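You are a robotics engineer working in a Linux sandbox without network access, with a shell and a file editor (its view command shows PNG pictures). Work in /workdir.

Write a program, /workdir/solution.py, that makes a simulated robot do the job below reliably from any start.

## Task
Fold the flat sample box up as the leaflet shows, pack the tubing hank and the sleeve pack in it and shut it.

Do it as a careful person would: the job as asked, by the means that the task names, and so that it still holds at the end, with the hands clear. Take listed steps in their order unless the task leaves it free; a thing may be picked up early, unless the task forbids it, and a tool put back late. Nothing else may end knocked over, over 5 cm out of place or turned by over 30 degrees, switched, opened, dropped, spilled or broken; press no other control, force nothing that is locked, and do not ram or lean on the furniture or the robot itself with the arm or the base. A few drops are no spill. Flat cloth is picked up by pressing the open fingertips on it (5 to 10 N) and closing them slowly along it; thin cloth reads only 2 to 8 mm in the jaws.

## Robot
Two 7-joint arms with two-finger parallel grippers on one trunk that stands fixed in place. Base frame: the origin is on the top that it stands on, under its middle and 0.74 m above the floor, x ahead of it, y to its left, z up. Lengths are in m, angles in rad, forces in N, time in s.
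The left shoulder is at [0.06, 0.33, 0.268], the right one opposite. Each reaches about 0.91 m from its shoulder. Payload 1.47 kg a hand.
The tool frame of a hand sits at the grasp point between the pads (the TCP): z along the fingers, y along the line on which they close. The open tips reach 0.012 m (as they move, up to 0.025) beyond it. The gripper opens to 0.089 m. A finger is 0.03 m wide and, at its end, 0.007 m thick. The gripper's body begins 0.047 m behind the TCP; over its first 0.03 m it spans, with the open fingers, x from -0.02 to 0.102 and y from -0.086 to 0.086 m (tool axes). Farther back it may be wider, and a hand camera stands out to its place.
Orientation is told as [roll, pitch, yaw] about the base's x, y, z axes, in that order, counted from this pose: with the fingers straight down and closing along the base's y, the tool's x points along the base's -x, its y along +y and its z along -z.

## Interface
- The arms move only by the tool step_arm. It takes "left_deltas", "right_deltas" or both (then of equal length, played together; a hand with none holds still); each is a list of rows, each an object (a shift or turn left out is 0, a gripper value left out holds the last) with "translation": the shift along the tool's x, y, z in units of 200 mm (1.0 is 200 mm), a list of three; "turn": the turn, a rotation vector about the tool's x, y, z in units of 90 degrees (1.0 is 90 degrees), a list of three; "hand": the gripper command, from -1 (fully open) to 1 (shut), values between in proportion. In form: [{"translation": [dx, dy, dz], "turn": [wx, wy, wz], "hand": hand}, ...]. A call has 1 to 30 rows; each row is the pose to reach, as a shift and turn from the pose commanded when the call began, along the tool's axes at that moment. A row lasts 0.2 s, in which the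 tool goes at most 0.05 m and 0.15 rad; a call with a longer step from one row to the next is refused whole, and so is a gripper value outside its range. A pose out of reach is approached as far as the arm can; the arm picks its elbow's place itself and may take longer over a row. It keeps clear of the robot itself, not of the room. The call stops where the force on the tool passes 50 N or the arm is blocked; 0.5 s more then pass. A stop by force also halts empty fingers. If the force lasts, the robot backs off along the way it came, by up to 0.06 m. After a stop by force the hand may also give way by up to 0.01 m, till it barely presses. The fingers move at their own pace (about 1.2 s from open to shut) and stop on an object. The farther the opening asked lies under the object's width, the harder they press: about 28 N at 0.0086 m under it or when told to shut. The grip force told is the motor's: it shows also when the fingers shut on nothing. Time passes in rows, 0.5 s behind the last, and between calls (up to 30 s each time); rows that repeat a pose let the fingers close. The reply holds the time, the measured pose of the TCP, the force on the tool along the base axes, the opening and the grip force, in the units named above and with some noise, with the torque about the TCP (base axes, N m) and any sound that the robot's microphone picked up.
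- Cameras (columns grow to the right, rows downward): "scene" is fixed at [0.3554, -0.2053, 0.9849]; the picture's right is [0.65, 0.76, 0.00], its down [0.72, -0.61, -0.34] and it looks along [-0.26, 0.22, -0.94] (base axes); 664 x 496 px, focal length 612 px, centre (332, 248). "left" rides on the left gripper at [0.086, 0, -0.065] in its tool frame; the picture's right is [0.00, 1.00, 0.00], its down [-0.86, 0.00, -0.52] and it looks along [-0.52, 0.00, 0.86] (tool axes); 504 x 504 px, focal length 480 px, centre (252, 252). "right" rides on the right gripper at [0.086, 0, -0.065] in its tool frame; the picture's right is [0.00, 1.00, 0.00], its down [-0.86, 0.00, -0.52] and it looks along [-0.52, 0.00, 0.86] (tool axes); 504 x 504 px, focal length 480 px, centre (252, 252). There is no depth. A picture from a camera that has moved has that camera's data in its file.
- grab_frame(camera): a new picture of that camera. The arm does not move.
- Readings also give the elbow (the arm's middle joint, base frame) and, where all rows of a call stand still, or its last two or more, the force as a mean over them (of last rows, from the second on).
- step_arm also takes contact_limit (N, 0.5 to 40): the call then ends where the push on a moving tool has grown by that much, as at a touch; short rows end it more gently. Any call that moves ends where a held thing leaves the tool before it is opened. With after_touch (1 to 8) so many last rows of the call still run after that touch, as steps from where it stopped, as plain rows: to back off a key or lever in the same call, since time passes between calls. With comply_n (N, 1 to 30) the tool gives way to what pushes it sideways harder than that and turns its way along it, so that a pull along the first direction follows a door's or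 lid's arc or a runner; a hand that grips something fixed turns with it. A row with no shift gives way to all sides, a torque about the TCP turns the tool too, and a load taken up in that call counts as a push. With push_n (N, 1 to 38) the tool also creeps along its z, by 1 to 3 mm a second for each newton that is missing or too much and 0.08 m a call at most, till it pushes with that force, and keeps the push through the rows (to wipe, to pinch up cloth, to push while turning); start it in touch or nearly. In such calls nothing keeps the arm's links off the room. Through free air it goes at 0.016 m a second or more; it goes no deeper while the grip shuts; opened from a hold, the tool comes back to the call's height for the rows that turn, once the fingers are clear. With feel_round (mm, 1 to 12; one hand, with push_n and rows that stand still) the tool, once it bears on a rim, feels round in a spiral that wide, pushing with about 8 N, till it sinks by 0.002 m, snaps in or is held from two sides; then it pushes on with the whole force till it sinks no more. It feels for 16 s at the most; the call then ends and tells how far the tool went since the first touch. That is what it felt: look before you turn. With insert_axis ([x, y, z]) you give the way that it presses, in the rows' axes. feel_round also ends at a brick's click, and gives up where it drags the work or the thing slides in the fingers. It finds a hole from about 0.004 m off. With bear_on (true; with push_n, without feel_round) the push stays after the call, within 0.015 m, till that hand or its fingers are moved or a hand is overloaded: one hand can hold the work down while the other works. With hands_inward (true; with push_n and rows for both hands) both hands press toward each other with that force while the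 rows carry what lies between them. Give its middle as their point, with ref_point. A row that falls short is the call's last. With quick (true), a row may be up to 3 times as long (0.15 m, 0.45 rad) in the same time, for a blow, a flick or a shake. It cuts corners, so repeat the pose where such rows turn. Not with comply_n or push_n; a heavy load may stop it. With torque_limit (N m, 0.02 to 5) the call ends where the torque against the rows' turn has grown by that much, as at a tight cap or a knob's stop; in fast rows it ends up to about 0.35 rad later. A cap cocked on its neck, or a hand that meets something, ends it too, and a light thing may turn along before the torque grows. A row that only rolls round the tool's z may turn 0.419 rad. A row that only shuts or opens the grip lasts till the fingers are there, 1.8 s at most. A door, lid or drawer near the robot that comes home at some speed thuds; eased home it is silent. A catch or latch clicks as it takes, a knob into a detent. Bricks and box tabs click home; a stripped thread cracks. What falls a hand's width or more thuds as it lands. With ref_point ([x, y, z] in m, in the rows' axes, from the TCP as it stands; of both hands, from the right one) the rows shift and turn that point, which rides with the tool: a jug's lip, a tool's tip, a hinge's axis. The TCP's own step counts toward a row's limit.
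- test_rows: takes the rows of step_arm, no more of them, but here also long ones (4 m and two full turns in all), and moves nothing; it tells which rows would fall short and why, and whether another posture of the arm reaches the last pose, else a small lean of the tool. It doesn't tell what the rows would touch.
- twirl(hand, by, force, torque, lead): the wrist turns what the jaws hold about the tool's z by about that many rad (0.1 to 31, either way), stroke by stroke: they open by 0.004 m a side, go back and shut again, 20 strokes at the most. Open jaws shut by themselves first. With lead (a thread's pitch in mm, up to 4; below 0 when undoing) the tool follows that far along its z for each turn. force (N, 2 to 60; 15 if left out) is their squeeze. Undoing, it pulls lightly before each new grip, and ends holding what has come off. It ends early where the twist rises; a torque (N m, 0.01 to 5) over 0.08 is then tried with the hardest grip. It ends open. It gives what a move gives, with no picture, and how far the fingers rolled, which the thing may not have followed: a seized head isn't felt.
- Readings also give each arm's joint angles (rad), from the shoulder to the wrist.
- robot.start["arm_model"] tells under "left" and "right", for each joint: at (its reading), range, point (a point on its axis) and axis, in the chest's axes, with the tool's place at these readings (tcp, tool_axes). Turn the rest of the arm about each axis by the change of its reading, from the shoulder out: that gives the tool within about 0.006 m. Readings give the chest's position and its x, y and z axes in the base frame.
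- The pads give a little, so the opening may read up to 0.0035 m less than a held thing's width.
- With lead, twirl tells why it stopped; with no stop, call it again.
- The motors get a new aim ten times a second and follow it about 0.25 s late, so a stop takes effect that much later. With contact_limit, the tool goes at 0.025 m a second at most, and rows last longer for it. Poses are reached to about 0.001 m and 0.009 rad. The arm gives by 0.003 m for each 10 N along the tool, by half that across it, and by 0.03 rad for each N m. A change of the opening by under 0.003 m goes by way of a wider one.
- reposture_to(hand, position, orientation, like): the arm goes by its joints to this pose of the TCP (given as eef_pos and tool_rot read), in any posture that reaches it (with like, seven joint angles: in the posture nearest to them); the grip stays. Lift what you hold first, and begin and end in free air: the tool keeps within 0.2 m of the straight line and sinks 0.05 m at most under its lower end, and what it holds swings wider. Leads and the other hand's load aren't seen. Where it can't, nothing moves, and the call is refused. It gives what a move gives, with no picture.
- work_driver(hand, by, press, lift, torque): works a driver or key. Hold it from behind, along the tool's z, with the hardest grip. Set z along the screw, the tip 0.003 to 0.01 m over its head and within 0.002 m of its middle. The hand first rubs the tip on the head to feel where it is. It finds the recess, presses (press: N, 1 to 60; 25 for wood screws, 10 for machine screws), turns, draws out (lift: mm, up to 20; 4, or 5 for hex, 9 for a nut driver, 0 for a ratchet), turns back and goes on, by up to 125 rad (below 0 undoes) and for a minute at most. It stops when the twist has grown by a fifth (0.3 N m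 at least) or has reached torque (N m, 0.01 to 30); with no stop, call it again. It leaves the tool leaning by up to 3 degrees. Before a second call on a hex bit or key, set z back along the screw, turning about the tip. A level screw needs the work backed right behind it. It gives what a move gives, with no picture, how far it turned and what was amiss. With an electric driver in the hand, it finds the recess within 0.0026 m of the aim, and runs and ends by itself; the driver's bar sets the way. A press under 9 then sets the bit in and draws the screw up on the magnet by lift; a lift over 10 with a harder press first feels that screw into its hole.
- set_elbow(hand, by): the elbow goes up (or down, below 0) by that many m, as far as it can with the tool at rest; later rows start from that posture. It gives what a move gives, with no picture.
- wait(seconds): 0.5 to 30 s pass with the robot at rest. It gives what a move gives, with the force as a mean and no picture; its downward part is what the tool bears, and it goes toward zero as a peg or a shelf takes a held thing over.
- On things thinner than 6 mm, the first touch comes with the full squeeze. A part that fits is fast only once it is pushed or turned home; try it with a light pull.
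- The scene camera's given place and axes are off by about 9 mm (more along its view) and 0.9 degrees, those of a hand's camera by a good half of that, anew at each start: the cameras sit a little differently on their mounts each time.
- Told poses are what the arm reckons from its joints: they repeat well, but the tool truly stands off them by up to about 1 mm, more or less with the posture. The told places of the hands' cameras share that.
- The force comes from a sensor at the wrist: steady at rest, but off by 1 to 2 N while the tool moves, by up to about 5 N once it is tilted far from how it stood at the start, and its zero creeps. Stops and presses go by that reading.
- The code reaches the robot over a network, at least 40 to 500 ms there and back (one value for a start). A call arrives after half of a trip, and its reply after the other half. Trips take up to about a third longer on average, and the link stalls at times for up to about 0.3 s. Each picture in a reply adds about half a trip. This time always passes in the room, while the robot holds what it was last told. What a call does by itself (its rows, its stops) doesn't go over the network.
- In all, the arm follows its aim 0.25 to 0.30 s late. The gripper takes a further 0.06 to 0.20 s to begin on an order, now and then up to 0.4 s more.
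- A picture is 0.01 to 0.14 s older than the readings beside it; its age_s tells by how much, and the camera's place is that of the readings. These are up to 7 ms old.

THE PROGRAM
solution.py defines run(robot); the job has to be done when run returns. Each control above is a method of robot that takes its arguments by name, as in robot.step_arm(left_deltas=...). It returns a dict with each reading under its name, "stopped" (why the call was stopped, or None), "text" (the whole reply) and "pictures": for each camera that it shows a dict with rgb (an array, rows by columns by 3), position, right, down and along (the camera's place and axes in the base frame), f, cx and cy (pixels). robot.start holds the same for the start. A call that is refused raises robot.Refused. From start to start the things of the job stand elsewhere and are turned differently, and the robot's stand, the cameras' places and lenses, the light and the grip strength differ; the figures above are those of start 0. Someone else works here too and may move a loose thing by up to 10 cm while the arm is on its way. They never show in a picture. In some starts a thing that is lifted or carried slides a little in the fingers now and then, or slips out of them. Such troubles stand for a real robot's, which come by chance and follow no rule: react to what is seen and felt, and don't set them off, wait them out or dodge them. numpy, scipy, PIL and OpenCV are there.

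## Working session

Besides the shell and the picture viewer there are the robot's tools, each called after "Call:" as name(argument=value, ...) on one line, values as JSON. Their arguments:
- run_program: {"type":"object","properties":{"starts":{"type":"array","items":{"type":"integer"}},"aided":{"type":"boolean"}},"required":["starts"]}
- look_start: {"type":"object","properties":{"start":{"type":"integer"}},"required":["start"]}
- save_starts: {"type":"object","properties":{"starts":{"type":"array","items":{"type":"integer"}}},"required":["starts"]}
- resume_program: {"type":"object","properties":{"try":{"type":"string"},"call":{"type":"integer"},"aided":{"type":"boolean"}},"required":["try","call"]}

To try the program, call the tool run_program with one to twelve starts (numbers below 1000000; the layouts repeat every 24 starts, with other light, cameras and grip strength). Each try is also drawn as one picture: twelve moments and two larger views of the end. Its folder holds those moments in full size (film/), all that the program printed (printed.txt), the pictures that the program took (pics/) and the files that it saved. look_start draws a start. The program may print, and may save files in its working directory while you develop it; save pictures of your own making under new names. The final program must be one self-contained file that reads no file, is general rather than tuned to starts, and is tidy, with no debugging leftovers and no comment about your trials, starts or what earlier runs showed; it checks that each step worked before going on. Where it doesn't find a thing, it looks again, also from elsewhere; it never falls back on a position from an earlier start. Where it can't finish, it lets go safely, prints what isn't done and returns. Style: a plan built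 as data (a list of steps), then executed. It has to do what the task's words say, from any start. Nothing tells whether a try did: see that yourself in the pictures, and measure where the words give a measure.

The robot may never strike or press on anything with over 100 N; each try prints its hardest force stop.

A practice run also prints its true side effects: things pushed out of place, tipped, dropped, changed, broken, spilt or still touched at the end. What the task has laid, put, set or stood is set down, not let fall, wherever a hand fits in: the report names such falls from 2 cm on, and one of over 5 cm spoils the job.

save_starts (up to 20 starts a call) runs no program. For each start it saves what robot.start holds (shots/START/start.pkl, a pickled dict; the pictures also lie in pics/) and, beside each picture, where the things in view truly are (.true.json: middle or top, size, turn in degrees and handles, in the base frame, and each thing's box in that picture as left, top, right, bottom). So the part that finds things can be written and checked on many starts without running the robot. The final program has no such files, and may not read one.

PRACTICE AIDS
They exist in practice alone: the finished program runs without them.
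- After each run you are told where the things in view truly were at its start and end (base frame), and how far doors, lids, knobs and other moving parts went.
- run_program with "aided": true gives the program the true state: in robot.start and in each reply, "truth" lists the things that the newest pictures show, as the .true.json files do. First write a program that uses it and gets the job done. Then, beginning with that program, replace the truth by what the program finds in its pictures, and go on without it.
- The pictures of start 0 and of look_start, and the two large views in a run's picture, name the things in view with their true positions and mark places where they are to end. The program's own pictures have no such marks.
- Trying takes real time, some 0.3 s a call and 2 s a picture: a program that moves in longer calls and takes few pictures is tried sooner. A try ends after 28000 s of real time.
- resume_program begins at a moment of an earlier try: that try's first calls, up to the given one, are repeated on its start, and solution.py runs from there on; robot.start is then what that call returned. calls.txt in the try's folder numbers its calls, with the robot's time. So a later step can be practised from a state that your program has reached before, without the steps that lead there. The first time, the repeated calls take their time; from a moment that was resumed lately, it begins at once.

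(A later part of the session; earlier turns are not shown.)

```bash
cd /workdir; ls runs | tail -14; d=$(ls -d runs/094*148*); cat $d/printed.txt | head -40; ls $d; ls $d/pics | wc -l; grep -n "no longer where" -B22 -A6 solution.py | head -90
```

```text
092_start120
093_start120
094_start144
094_start145
094_start146
094_start147
094_start148
094_start149
094_start150
094_start151
094_start152
094_start153
094_start154
094_start155
fold: the finger slid off the edge
roll_in: the box is no longer where it was seen
move_box: the box is no longer where it was seen
fold: the box is no longer where it was seen
fold: the box is no longer where it was seen
shut_lid: the box is no longer where it was seen
The box is folded, packed and shut.
calls.txt
film
film.png
pics
printed.txt
solution.py
224
945-                try:
946-                    if np.linalg.norm(aim.tip - way.tip) > 5 or np.abs(aim.axes - way.axes).max() > 0.05:
947-                        self.arms.swing(hand, way)
948-                    del waiting[hand]
949-                except self.robot.Refused as why:
950-                    if attempt:
951-                        self.go(hand, Way(aim.tip + [35, 0, 30] + SHOULDER[hand] * [0, 0.05, 0], attitude(azimuth(aim.axes[:, 0]))))
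952-            if not waiting:
953-                return
954-        raise Failed('the arms found no way there')
955-
956-    def approach(self, ways):
957-        """Brings the hands over their places of work and makes sure that the box still lies as it was seen."""
958-        self.set_gaps({hand: way.gap for hand, way in ways.items()})
959-        self.travel({hand: self.cruise(way) for hand, way in ways.items()})
960-        self.confirm(next(iter(ways)))
961-
962-    def confirm(self, hand):
963-        """A glance raises the alarm, unless a full look has just shown the same alarm to be false."""
964-        cleared = self.doubted and self.doubted.near(self.box, 3, 1.5)
965-        if not cleared and not self.eyes.confirms(self.eyes.view(hand), self.box, self.angles):
966-            self.doubted = self.box
967:            raise Failed('the box is no longer where it was seen')
968-
969-    def lower(self, paths):
970-        if not self.arms.go(paths, contact_limit=10):
971-            raise Failed('the fingers came down on something')
972-
973-    def withdraw(self):
--
1268-
1269-    def pack(self, thing, x, y, yaws):
1270-        goals = [self.box.moved(x, y, yaw) for yaw in yaws]
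1271-        plan = plan_carry(thing.turned(self.seek(thing)), goals, thing.grips, self.obstacles(thing), self.shunned)
1272-        if not plan:
1273-            self.put_aside(thing)
1274-            raise Failed(f'the {thing.name} had to be laid where a hand can take it to the box')
1275-        self.carry(thing, *plan)
1276-        self.withdraw()
1277-        place = self.eyes.find(self.views(AT_BOX), thing, goals[0])
1278-        if not place or not place.near(goals[0], 12):
1279-            raise Failed(f'the {thing.name} does not lie in its place in the box')
1280-        self.packed.add(thing)
1281-
1282-    def carry(self, thing, hand, grip, lean, source, goal, clear):
1283-        self.set_gaps({hand: grip.opening})
1284-        self.shunned.add((hand, grip, lean))   # till the arm has shown that it can take this pose
1285-        self.travel({hand: self.cruise(grip.way(source, lean))})
1286-        self.go(hand, grip.way(source, lean, 95 - 1.5 * lean))   # from there the camera has it in the middle of its picture
1287-        seen = self.eyes.find([self.eyes.view(hand)], thing, source)
1288-        source = seen and thing.like(seen, source)
1289-        if not source:
1290:            raise Failed(f'the {thing.name} is no longer where it was seen')
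1291-        taken = grip.way(source, lean, self.floor_under(source))
1292-        self.go(hand, taken.shifted(40 * UP))
1293-        self.lower({hand: [replace(taken, wait=1)]})
1294-        self.shunned.clear()
1295-        self.go(hand, replace(taken, gap=grip.width - 8))
1296-        width = self.arms.gap(hand)
```

Call:
run_program(starts=[132,133,134,135,136,137,138,139,140,141,142,143], aided=false)

```text
start 132: the program ran to its end; ended at 1100 s after 480 calls; force stops 0; side effects: none; picture: runs/095_start132/film.png
truly, at the start (base frame, m): flat sample box middle [0.132, -0.105, 0.002], turned 96.0 degrees; tubing hank middle [0.223, -0.302, 0.009], turned 38.0 degrees; flat sample box inside top [0.13, -0.105, 0.003], turned 96.0 degrees; sleeve pack middle [0.119, 0.106, 0.013], turned 82.0 degrees; flat sample box inner wall middle [0.26, -0.09, 0.002], turned to 0.0 degrees (shut 90.0, open 0.0); flat sample box wall top middle [0.238, -0.093, 0.002], turned to -0.0 degrees (shut 90.0, open 0.0); flat sample box front wall middle [0.215, -0.095, 0.002], turned to -0.0 degrees (shut 90.0, open 0.0); flat sample box right front ear middle [0.205, 0.005, 0.002], turned to -0.0 degrees (shut 90.0, open 0.0); flat sample box left front ear middle [0.227, -0.195, 0.002], turned to -0.0 degrees (shut 90.0, open 0.0); flat sample box right side middle [0.12, -0.004, 0.002], turned to 0.0 degrees (shut 90.0, open 0.0); flat sample box left side middle [0.143, -0.205, 0.002], turned to 0.0 degrees (shut 90.0, open 0.0)
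truly, at the end (base frame, m): flat sample box middle [0.207, -0.058, 0.002], turned -1.0 degrees; flat sample box inside top [0.207, -0.056, 0.003], turned -1.0 degrees; flat sample box wall top middle [0.206, -0.119, 0.041], turned to 89.6 degrees (shut 90.0, open 0.0); flat sample box lid middle [0.208, -0.05, 0.041], turned to 93.0 degrees (shut 90.0, open 0.0); flat sample box lid flap middle [0.206, -0.11, 0.026], turned to 86.1 degrees (shut 90.0, open 0.0); flat sample box right lid wing middle [0.284, -0.055, 0.026], turned to 93.5 degrees (shut 90.0, open 0.0); flat sample box front wall middle [0.206, -0.122, 0.021], turned to 89.2 degrees (shut 90.0, open 0.0); flat sample box inner wall middle [0.206, -0.115, 0.021], turned to 89.4 degrees (shut 90.0, open 0.0); flat sample box right side middle [0.288, -0.059, 0.021], turned to 91.9 degrees (shut 90.0, open 0.0); flat sample box back wall middle [0.209, 0.008, 0.021], turned to 86.7 degrees (shut 90.0, open 0.0); flat sample box left lid wing middle [0.131, -0.051, 0.026], turned to 93.8 degrees (shut 90.0, open 0.0); flat sample box left side middle [0.126, -0.056, 0.021], turned to 90.1 degrees (shut 90.0, open 0.0); yellow probe sleeve middle [0.202, 0.399, 0.007], turned -90.0 degrees; blue probe sleeve middle [0.25, 0.426, 0.007], turned -90.0 degrees
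truly, parts that move: flat sample box inner wall turns from 90 (shut) to 0 (open) degrees: 0 at the start, 0 to 108.7 on the way, 89.4 at the end; flat sample box wall top turns from 90 (shut) to 0 (open) degrees: -0 at the start, -0 to 98.9 on the way, 89.6 at the end; flat sample box front wall turns from 90 (shut) to 0 (open) degrees: -0 at the start, -0 to 91.5 on the way, 89.2 at the end; flat sample box right front ear turns from 90 (shut) to 0 (open) degrees: -0 at the start, -73.8 to 145 on the way, 89.5 at the end; flat sample box left front ear turns from 90 (shut) to 0 (open) degrees: -0 at the start, -73.9 to 139.7 on the way, 89.5 at the end; flat sample box right side turns from 90 (shut) to 0 (open) degrees: 0 at the start, -0.1 to 158.9 on the way, 91.9 at the end; flat sample box left side turns from 90 (shut) to 0 (open) degrees: 0 at the start, 0 to 159 on the way, 90.1 at the end; flat sample box left back ear turns from 90 (shut) to 0 (open) degrees: 0 at the start, -73.8 to 119.5 on the way, 89.3 at the end
roll_in: the inner wall did not go down
The box is folded, packed and shut.

start 133: the program ran to its end; ended at 964 s after 479 calls; force stops 0; side effects: none; picture: runs/095_start133/film.png
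truly, at the start (base frame, m): flat sample box middle [0.25, -0.114, 0.002], turned 101.0 degrees; tubing hank middle [0.22, -0.376, 0.009], turned -145.0 degrees; flat sample box inside top [0.248, -0.114, 0.003], turned 101.0 degrees; sleeve pack middle [0.188, 0.091, 0.013], turned -36.0 degrees; flat sample box inner wall middle [0.377, -0.09, 0.002], turned to 0.0 degrees (shut 90.0, open 0.0); flat sample box wall top middle [0.355, -0.094, 0.002], turned to -0.0 degrees (shut 90.0, open 0.0); flat sample box right front ear middle [0.315, 0.001, 0.002], turned to -0.0 degrees (shut 90.0, open 0.0); flat sample box front wall middle [0.332, -0.099, 0.002], turned to -0.0 degrees (shut 90.0, open 0.0); flat sample box right side middle [0.232, -0.015, 0.002], turned to 0.0 degrees (shut 90.0, open 0.0); flat sample box left front ear middle [0.352, -0.198, 0.002], turned to -0.0 degrees (shut 90.0, open 0.0); flat sample box left side middle [0.269, -0.213, 0.002], turned to 0.0 degrees (shut 90.0, open 0.0); flat sample box right back ear middle [0.15, -0.03, 0.002], turned to 0.0 degrees (shut 90.0, open 0.0); flat sample box back wall middle [0.168, -0.129, 0.002], turned to -0.0 degrees (shut 90.0, open 0.0); flat sample box left back ear middle [0.187, -0.228, 0.002], turned to 0.0 degrees (shut 90.0, open 0.0); flat sample box right lid wing middle [0.071, -0.054, 0.002], turned to 0.0 degrees (shut 90.0, open 0.0); flat sample box lid middle [0.091, -0.144, 0.002], turned to -0.0 degrees (shut 90.0, open 0.0)
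truly, at the end (base frame, m): flat sample box middle [0.205, -0.058, 0.002], turned 0.0 degrees; flat sample box inside top [0.205, -0.056, 0.003], turned 0.0 degrees; flat sample box wall top middle [0.205, -0.119, 0.041], turned to 91.2 degrees (shut 90.0, open 0.0); flat sample box lid middle [0.205, -0.05, 0.04], turned to 93.4 degrees (shut 90.0, open 0.0); flat sample box right lid wing middle [0.282, -0.053, 0.026], turned to 91.4 degrees (shut 90.0, open 0.0); flat sample box lid flap middle [0.205, -0.11, 0.025], turned to 85.8 degrees (shut 90.0, open 0.0); flat sample box front wall middle [0.205, -0.122, 0.021], turned to 89.2 degrees (shut 90.0, open 0.0); flat sample box inner wall middle [0.205, -0.115, 0.021], turned to 87.8 degrees (shut 90.0, open 0.0); flat sample box right side middle [0.286, -0.058, 0.021], turned to 92.0 degrees (shut 90.0, open 0.0); flat sample box back wall middle [0.206, 0.008, 0.021], turned to 86.7 degrees (shut 90.0, open 0.0); flat sample box left lid wing middle [0.129, -0.052, 0.026], turned to 92.2 degrees (shut 90.0, open 0.0); flat sample box left side middle [0.124, -0.057, 0.021], turned to 90.4 degrees (shut 90.0, open 0.0); yellow probe sleeve middle [0.302, 0.399, 0.007], turned -90.0 degrees; green probe sleeve middle [0.206, 0.406, 0.007], turned -90.0 degrees; red probe sleeve middle [0.254, 0.434, 0.007], turned -90.0 degrees; blue probe sleeve middle [0.35, 0.426, 0.007], turned -90.0 degrees
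truly, parts that move: flat sample box inner wall turns from 90 (shut) to 0 (open) degrees: 0 at the start, -0.6 to 102.2 on the way, 87.8 at the end; flat sample box wall top turns from 90 (shut) to 0 (open) degrees: -0 at the start, -0.9 to 99 on the way, 91.2 at the end; flat sample box right front ear turns from 90 (shut) to 0 (open) degrees: -0 at the start, -74.3 to 148 on the way, 89.5 at the end; flat sample box front wall turns from 90 (shut) to 0 (open) degrees: -0 at the start, -0 to 91.6 on the way, 89.2 at the end; flat sample box right side turns from 90 (shut) to 0 (open) degrees: 0 at the start, -0.1 to 159.1 on the way, 92 at the end; flat sample box left front ear turns from 90 (shut) to 0 (open) degrees: -0 at the start, -75.4 to 148.4 on the way, 89.5 at the end; flat sample box left side turns from 90 (shut) to 0 (open) degrees: 0 at the start, 0 to 159.5 on the way, 90.4 at the end; flat sample box right back ear turns from 90 (shut) to 0 (open) degrees: 0 at the start, -74.3 to 114.8 on the way, 89.4 at the end
roll_in: the inner wall did not go down
The box is folded, packed and shut.

start 134: the program ran to its end; ended at 1245 s after 635 calls; force stops 0; side effects: none; picture: runs/095_start134/film.png
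truly, at the start (base frame, m): flat sample box middle [0.179, -0.103, 0.002], turned 92.0 degrees; tubing hank middle [0.257, -0.326, 0.009], turned 61.0 degrees; flat sample box inside top [0.178, -0.103, 0.003], turned 92.0 degrees; sleeve pack middle [0.141, 0.218, 0.013], turned -170.0 degrees; flat sample box right front ear middle [0.261, 0.001, 0.002], turned to -0.0 degrees (shut 90.0, open 0.0); flat sample box inner wall middle [0.309, -0.098, 0.002], turned to 0.0 degrees (shut 90.0, open 0.0); flat sample box wall top middle [0.286, -0.099, 0.002], turned to -0.0 degrees (shut 90.0, open 0.0); flat sample box front wall middle [0.263, -0.1, 0.002], turned to -0.0 degrees (shut 90.0, open 0.0); flat sample box right side middle [0.176, -0.001, 0.002], turned to 0.0 degrees (shut 90.0, open 0.0); flat sample box left front ear middle [0.268, -0.201, 0.002], turned to -0.0 degrees (shut 90.0, open 0.0); flat sample box right back ear middle [0.093, -0.004, 0.002], turned to 0.0 degrees (shut 90.0, open 0.0); flat sample box left side middle [0.183, -0.204, 0.002], turned to 0.0 degrees (shut 90.0, open 0.0); flat sample box back wall middle [0.096, -0.105, 0.002], turned to -0.0 degrees (shut 90.0, open 0.0)
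truly, at the end (base frame, m): flat sample box middle [0.205, -0.058, 0.002], turned -1.0 degrees; flat sample box inside top [0.205, -0.056, 0.003], turned -1.0 degrees; flat sample box wall top middle [0.204, -0.119, 0.041], turned to 87.2 degrees (shut 90.0, open 0.0); flat sample box lid middle [0.205, -0.051, 0.04], turned to 93.6 degrees (shut 90.0, open 0.0); flat sample box right lid wing middle [0.282, -0.055, 0.026], turned to 91.7 degrees (shut 90.0, open 0.0); flat sample box lid flap middle [0.204, -0.111, 0.024], turned to 85.3 degrees (shut 90.0, open 0.0); flat sample box right side middle [0.286, -0.06, 0.021], turned to 91.9 degrees (shut 90.0, open 0.0); flat sample box inner wall middle [0.204, -0.115, 0.022], turned to 92.0 degrees (shut 90.0, open 0.0); flat sample box front wall middle [0.204, -0.122, 0.021], turned to 89.2 degrees (shut 90.0, open 0.0); flat sample box back wall middle [0.207, 0.007, 0.021], turned to 86.8 degrees (shut 90.0, open 0.0); flat sample box left lid wing middle [0.129, -0.051, 0.026], turned to 93.1 degrees (shut 90.0, open 0.0); flat sample box left side middle [0.124, -0.056, 0.021], turned to 90.2 degrees (shut 90.0, open 0.0); yellow probe sleeve middle [0.252, 0.449, 0.007], turned -90.0 degrees
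truly, parts that move: flat sample box right front ear turns from 90 (shut) to 0 (open) degrees: -0 at the start, -74.4 to 133.9 on the way, 89.5 at the end; flat sample box inner wall turns from 90 (shut) to 0 (open) degrees: 0 at the start, -0.8 to 108.3 on the way, 92 at the end; flat sample box wall top turns from 90 (shut) to 0 (open) degrees: -0 at the start, -0.1 to 98.6 on the way, 87.2 at the end; flat sample box front wall turns from 90 (shut) to 0 (open) degrees: -0 at the start, -0 to 90.8 on the way, 89.2 at the end; flat sample box right side turns from 90 (shut) to 0 (open) degrees: 0 at the start, -0.1 to 159.1 on the way, 91.9 at the end; flat sample box left front ear turns from 90 (shut) to 0 (open) degrees: -0 at the start, -74.9 to 144.9 on the way, 89.5 at the end; flat sample box right back ear turns from 90 (shut) to 0 (open) degrees: 0 at the start, -74.4 to 118 on the way, 89.4 at the end; flat sample box left side turns from 90 (shut) to 0 (open) degrees: 0 at the start, 0 to 159.3 on the way, 90.2 at the end
put_aside: the sleeve pack slid in the fingers
put_aside: the sleeve pack slid in the fingers
put_aside: the sleeve pack slid in the fingers
put_aside: the sleeve pack slid in the fingers
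put_aside: the sleeve pack slid in the fingers
put_aside: the sleeve pack slid in the fingers
fold: the finger slid off the edge
The box is folded, packed and shut.

start 135: the program ran to its end; ended at 1078 s after 531 calls; force stops 0; side effects: none; picture: runs/095_start135/film.png
truly, at the start (base frame, m): flat sample box middle [0.168, -0.083, 0.002], turned 84.0 degrees; tubing hank middle [0.203, -0.314, 0.009], turned -82.0 degrees; flat sample box inside top [0.167, -0.082, 0.003], turned 84.0 degrees; sleeve pack middle [0.09, 0.188, 0.013], turned -140.0 degrees; flat sample box inner wall middle [0.297, -0.095, 0.002], turned to 0.0 degrees (shut 90.0, open 0.0); flat sample box right front ear middle [0.263, 0.01, 0.002], turned to -0.0 degrees (shut 90.0, open 0.0); flat sample box wall top middle [0.275, -0.093, 0.002], turned to -0.0 degrees (shut 90.0, open 0.0); flat sample box front wall middle [0.252, -0.091, 0.002], turned to -0.0 degrees (shut 90.0, open 0.0)
truly, at the end (base frame, m): flat sample box middle [0.205, -0.058, 0.002], turned -1.0 degrees; flat sample box inside top [0.205, -0.056, 0.003], turned -1.0 degrees; flat sample box wall top middle [0.204, -0.119, 0.041], turned to 89.1 degrees (shut 90.0, open 0.0); flat sample box lid middle [0.205, -0.051, 0.04], turned to 94.0 degrees (shut 90.0, open 0.0); flat sample box right lid wing middle [0.282, -0.054, 0.025], turned to 92.3 degrees (shut 90.0, open 0.0); flat sample box lid flap middle [0.204, -0.111, 0.024], turned to 84.9 degrees (shut 90.0, open 0.0); flat sample box right side middle [0.286, -0.059, 0.021], turned to 91.9 degrees (shut 90.0, open 0.0); flat sample box inner wall middle [0.204, -0.115, 0.021], turned to 90.2 degrees (shut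 90.0, open 0.0); flat sample box front wall middle [0.204, -0.122, 0.021], turned to 89.2 degrees (shut 90.0, open 0.0); flat sample box right back ear middle [0.265, 0.002, 0.02], turned to 89.4 degrees (shut 90.0, open 0.0); flat sample box back wall middle [0.206, 0.008, 0.021], turned to 86.8 degrees (shut 90.0, open 0.0); flat sample box left lid wing middle [0.129, -0.051, 0.025], turned to 92.2 degrees (shut 90.0, open 0.0); flat sample box left side middle [0.124, -0.056, 0.021], turned to 90.2 degrees (shut 90.0, open 0.0); yellow probe sleeve middle [0.252, 0.399, 0.007], turned -90.0 degrees; blue probe sleeve middle [0.3, 0.426, 0.007], turned -90.0 degrees; green probe sleeve middle [0.156, 0.406, 0.007], turned -90.0 degrees
truly, parts that move: flat sample box inner wall turns from 90 (shut) to 0 (open) degrees: 0 at the start, -1.4 to 108.9 on the way, 90.2 at the end; flat sample box right front ear turns from 90 (shut) to 0 (open) degrees: -0 at the start, -73.4 to 145.9 on the way, 89.5 at the end; flat sample box wall top turns from 90 (shut) to 0 (open) degrees: -0 at the start, -0 to 99.1 on the way, 89.1 at the end; flat sample box front wall turns from 90 (shut) to 0 (open) degrees: -0 at the start, -0.1 to 90.8 on the way, 89.2 at the end; flat sample box right side turns from 90 (shut) to 0 (open) degrees: 0 at the start, -0.1 to 158.8 on the way, 91.9 at the end; flat sample box right back ear turns from 90 (shut) to 0 (open) degrees: 0 at the start, -73.3 to 117.4 on the way, 89.4 at the end; flat sample box left front ear turns from 90 (shut) to 0 (open) degrees: -0 at the start, -73.4 to 147.1 on the way, 89.5 at the end; flat sample box left side turns from 90 (shut) to 0 (open) degrees: 0 at the start, 0 to 158.8 on the way, 90.2 at the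 end
fold: the finger slid off the edge
fold: the finger slid off the edge
roll_in: the inner wall did not go down
The box is folded, packed and shut.

start 136: the program ran to its end; ended at 1013 s after 463 calls; force stops 0; side effects: none; picture: runs/095_start136/film.png
truly, at the start (base frame, m): flat sample box middle [0.22, -0.092, 0.002], turned 75.0 degrees; tubing hank middle [0.225, -0.339, 0.009], turned 159.0 degrees; flat sample box inside top [0.219, -0.091, 0.003], turned 75.0 degrees; sleeve pack middle [0.143, 0.097, 0.013], turned 112.0 degrees; flat sample box right front ear middle [0.328, -0.016, 0.002], turned to -0.0 degrees (shut 90.0, open 0.0); flat sample box inner wall middle [0.345, -0.125, 0.002], turned to 0.0 degrees (shut 90.0, open 0.0); flat sample box wall top middle [0.323, -0.119, 0.002], turned to -0.0 degrees (shut 90.0, open 0.0); flat sample box front wall middle [0.301, -0.113, 0.002], turned to -0.0 degrees (shut 90.0, open 0.0); flat sample box right side middle [0.246, 0.006, 0.002], turned to 0.0 degrees (shut 90.0, open 0.0); flat sample box left front ear middle [0.277, -0.211, 0.002], turned to -0.0 degrees (shut 90.0, open 0.0); flat sample box right back ear middle [0.166, 0.027, 0.002], turned to 0.0 degrees (shut 90.0, open 0.0); flat sample box left side middle [0.195, -0.19, 0.002], turned to 0.0 degrees (shut 90.0, open 0.0); flat sample box back wall middle [0.139, -0.071, 0.002], turned to -0.0 degrees (shut 90.0, open 0.0)
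truly, at the end (base frame, m): flat sample box middle [0.206, -0.058, 0.002], turned -2.0 degrees; flat sample box inside top [0.207, -0.057, 0.003], turned -2.0 degrees; flat sample box wall top middle [0.205, -0.119, 0.041], turned to 88.2 degrees (shut 90.0, open 0.0); flat sample box lid middle [0.207, -0.051, 0.041], turned to 93.2 degrees (shut 90.0, open 0.0); flat sample box right lid wing middle [0.283, -0.056, 0.026], turned to 93.5 degrees (shut 90.0, open 0.0); flat sample box lid flap middle [0.205, -0.111, 0.025], turned to 85.8 degrees (shut 90.0, open 0.0); flat sample box right side middle [0.287, -0.061, 0.021], turned to 91.9 degrees (shut 90.0, open 0.0); flat sample box inner wall middle [0.205, -0.116, 0.022], turned to 90.9 degrees (shut 90.0, open 0.0); flat sample box front wall middle [0.205, -0.123, 0.021], turned to 89.2 degrees (shut 90.0, open 0.0); flat sample box right back ear middle [0.267, 0.001, 0.02], turned to 89.4 degrees (shut 90.0, open 0.0); flat sample box back wall middle [0.208, 0.007, 0.021], turned to 86.7 degrees (shut 90.0, open 0.0); flat sample box left lid wing middle [0.13, -0.052, 0.026], turned to 92.3 degrees (shut 90.0, open 0.0); flat sample box left side middle [0.125, -0.056, 0.021], turned to 90.2 degrees (shut 90.0, open 0.0); green probe sleeve middle [0.206, 0.406, 0.007], turned -90.0 degrees; red probe sleeve middle [0.254, 0.434, 0.007], turned -90.0 degrees
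truly, parts that move: flat sample box right front ear turns from 90 (shut) to 0 (open) degrees: -0 at the start, -75.1 to 142.6 on the way, 89.5 at the end; flat sample box inner wall turns from 90 (shut) to 0 (open) degrees: 0 at the start, -0.9 to 109.5 on the way, 90.9 at the end; flat sample box wall top turns from 90 (shut) to 0 (open) degrees: -0 at the start, -0 to 98.6 on the way, 88.2 at the end; flat sample box front wall turns from 90 (shut) to 0 (open) degrees: -0 at the start, -0 to 91.1 on the way, 89.2 at the end; flat sample box right side turns from 90 (shut) to 0 (open) degrees: 0 at the start, 0 to 159.4 on the way, 91.9 at the end; flat sample box left front ear turns from 90 (shut) to 0 (open) degrees: -0 at the start, -73.2 to 145 on the way, 89.5 at the end; flat sample box right back ear turns from 90 (shut) to 0 (open) degrees: 0 at the start, -75.1 to 116.9 on the way, 89.4 at the end; flat sample box left side turns from 90 (shut) to 0 (open) degrees: 0 at the start, 0 to 158.8 on the way, 90.2 at the end
The box is folded, packed and shut.

start 137: the program ran to its end; ended at 1261 s after 528 calls; force stops 0; side effects: none; picture: runs/095_start137/film.png
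truly, at the start (base frame, m): flat sample box middle [0.126, 0.09, 0.002], turned -87.0 degrees; tubing hank middle [0.228, 0.33, 0.009], turned -44.0 degrees; flat sample box inside top [0.128, 0.09, 0.003], turned -87.0 degrees; sleeve pack middle [0.039, -0.151, 0.013], turned 166.0 degrees; leaflet middle [0.514, 0.07, 0.133], turned -84.0 degrees; flat sample box lid flap middle [0.362, 0.101, 0.002], turned to 0.0 degrees (shut 90.0, open 0.0); flat sample box right lid wing middle [0.295, 0.007, 0.002], turned to 0.0 degrees (shut 90.0, open 0.0); flat sample box lid middle [0.288, 0.098, 0.002], turned to -0.0 degrees (shut 90.0, open 0.0); flat sample box left lid wing middle [0.286, 0.189, 0.002], turned to 0.0 degrees (shut 90.0, open 0.0); flat sample box back wall middle [0.21, 0.094, 0.002], turned to -0.0 degrees (shut 90.0, open 0.0); flat sample box right back ear middle [0.214, -0.007, 0.002], turned to 0.0 degrees (shut 90.0, open 0.0); flat sample box left back ear middle [0.204, 0.194, 0.002], turned to 0.0 degrees (shut 90.0, open 0.0); flat sample box right side middle [0.131, -0.011, 0.002], turned to 0.0 degrees (shut 90.0, open 0.0); flat sample box left side middle [0.121, 0.191, 0.002], turned to 0.0 degrees (shut 90.0, open 0.0)
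truly, at the end (base frame, m): flat sample box middle [0.208, -0.058, 0.002], turned -2.0 degrees; flat sample box inside top [0.208, -0.057, 0.003], turned -2.0 degrees; flat sample box wall top middle [0.206, -0.119, 0.041], turned to 88.1 degrees (shut 90.0, open 0.0); flat sample box lid middle [0.208, -0.051, 0.04], turned to 93.3 degrees (shut 90.0, open 0.0); flat sample box right lid wing middle [0.284, -0.056, 0.026], turned to 93.9 degrees (shut 90.0, open 0.0); flat sample box lid flap middle [0.206, -0.111, 0.025], turned to 85.8 degrees (shut 90.0, open 0.0); flat sample box inner wall middle [0.206, -0.116, 0.022], turned to 91.0 degrees (shut 90.0, open 0.0); flat sample box right side middle [0.288, -0.061, 0.021], turned to 92.0 degrees (shut 90.0, open 0.0); flat sample box front wall middle [0.206, -0.123, 0.021], turned to 89.2 degrees (shut 90.0, open 0.0); flat sample box back wall middle [0.209, 0.007, 0.021], turned to 86.7 degrees (shut 90.0, open 0.0); flat sample box left lid wing middle [0.132, -0.052, 0.026], turned to 94.0 degrees (shut 90.0, open 0.0); flat sample box left side middle [0.126, -0.056, 0.021], turned to 90.2 degrees (shut 90.0, open 0.0); leaflet middle [0.514, 0.07, 0.133], turned -84.0 degrees
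truly, parts that move: flat sample box lid flap turns from 90 (shut) to 0 (open) degrees: 0 at the start, 0 to 111.1 on the way, 85.8 at the end; flat sample box right lid wing turns from 90 (shut) to 0 (open) degrees: 0 at the start, 0 to 170.3 on the way, 93.9 at the end; flat sample box lid turns from 90 (shut) to 0 (open) degrees: -0 at the start, -0.1 to 93.3 on the way, 93.3 at the end; flat sample box left lid wing turns from 90 (shut) to 0 (open) degrees: 0 at the start, -0.1 to 170 on the way, 94 at the end; flat sample box back wall turns from 90 (shut) to 0 (open) degrees: -0 at the start, -0.2 to 90.7 on the way, 86.7 at the end; flat sample box right back ear turns from 90 (shut) to 0 (open) degrees: 0 at the start, -76.3 to 117.9 on the way, 89.4 at the end; flat sample box left back ear turns from 90 (shut) to 0 (open) degrees: 0 at the start, -74.3 to 114.6 on the way, 89.3 at the end; flat sample box right side turns from 90 (shut) to 0 (open) degrees: 0 at the start, -0.1 to 159.8 on the way, 92 at the end
The box is folded, packed and shut.

start 138: the program ran to its end; ended at 1087 s after 543 calls; force stops 0; side effects: none; picture: runs/095_start138/film.png
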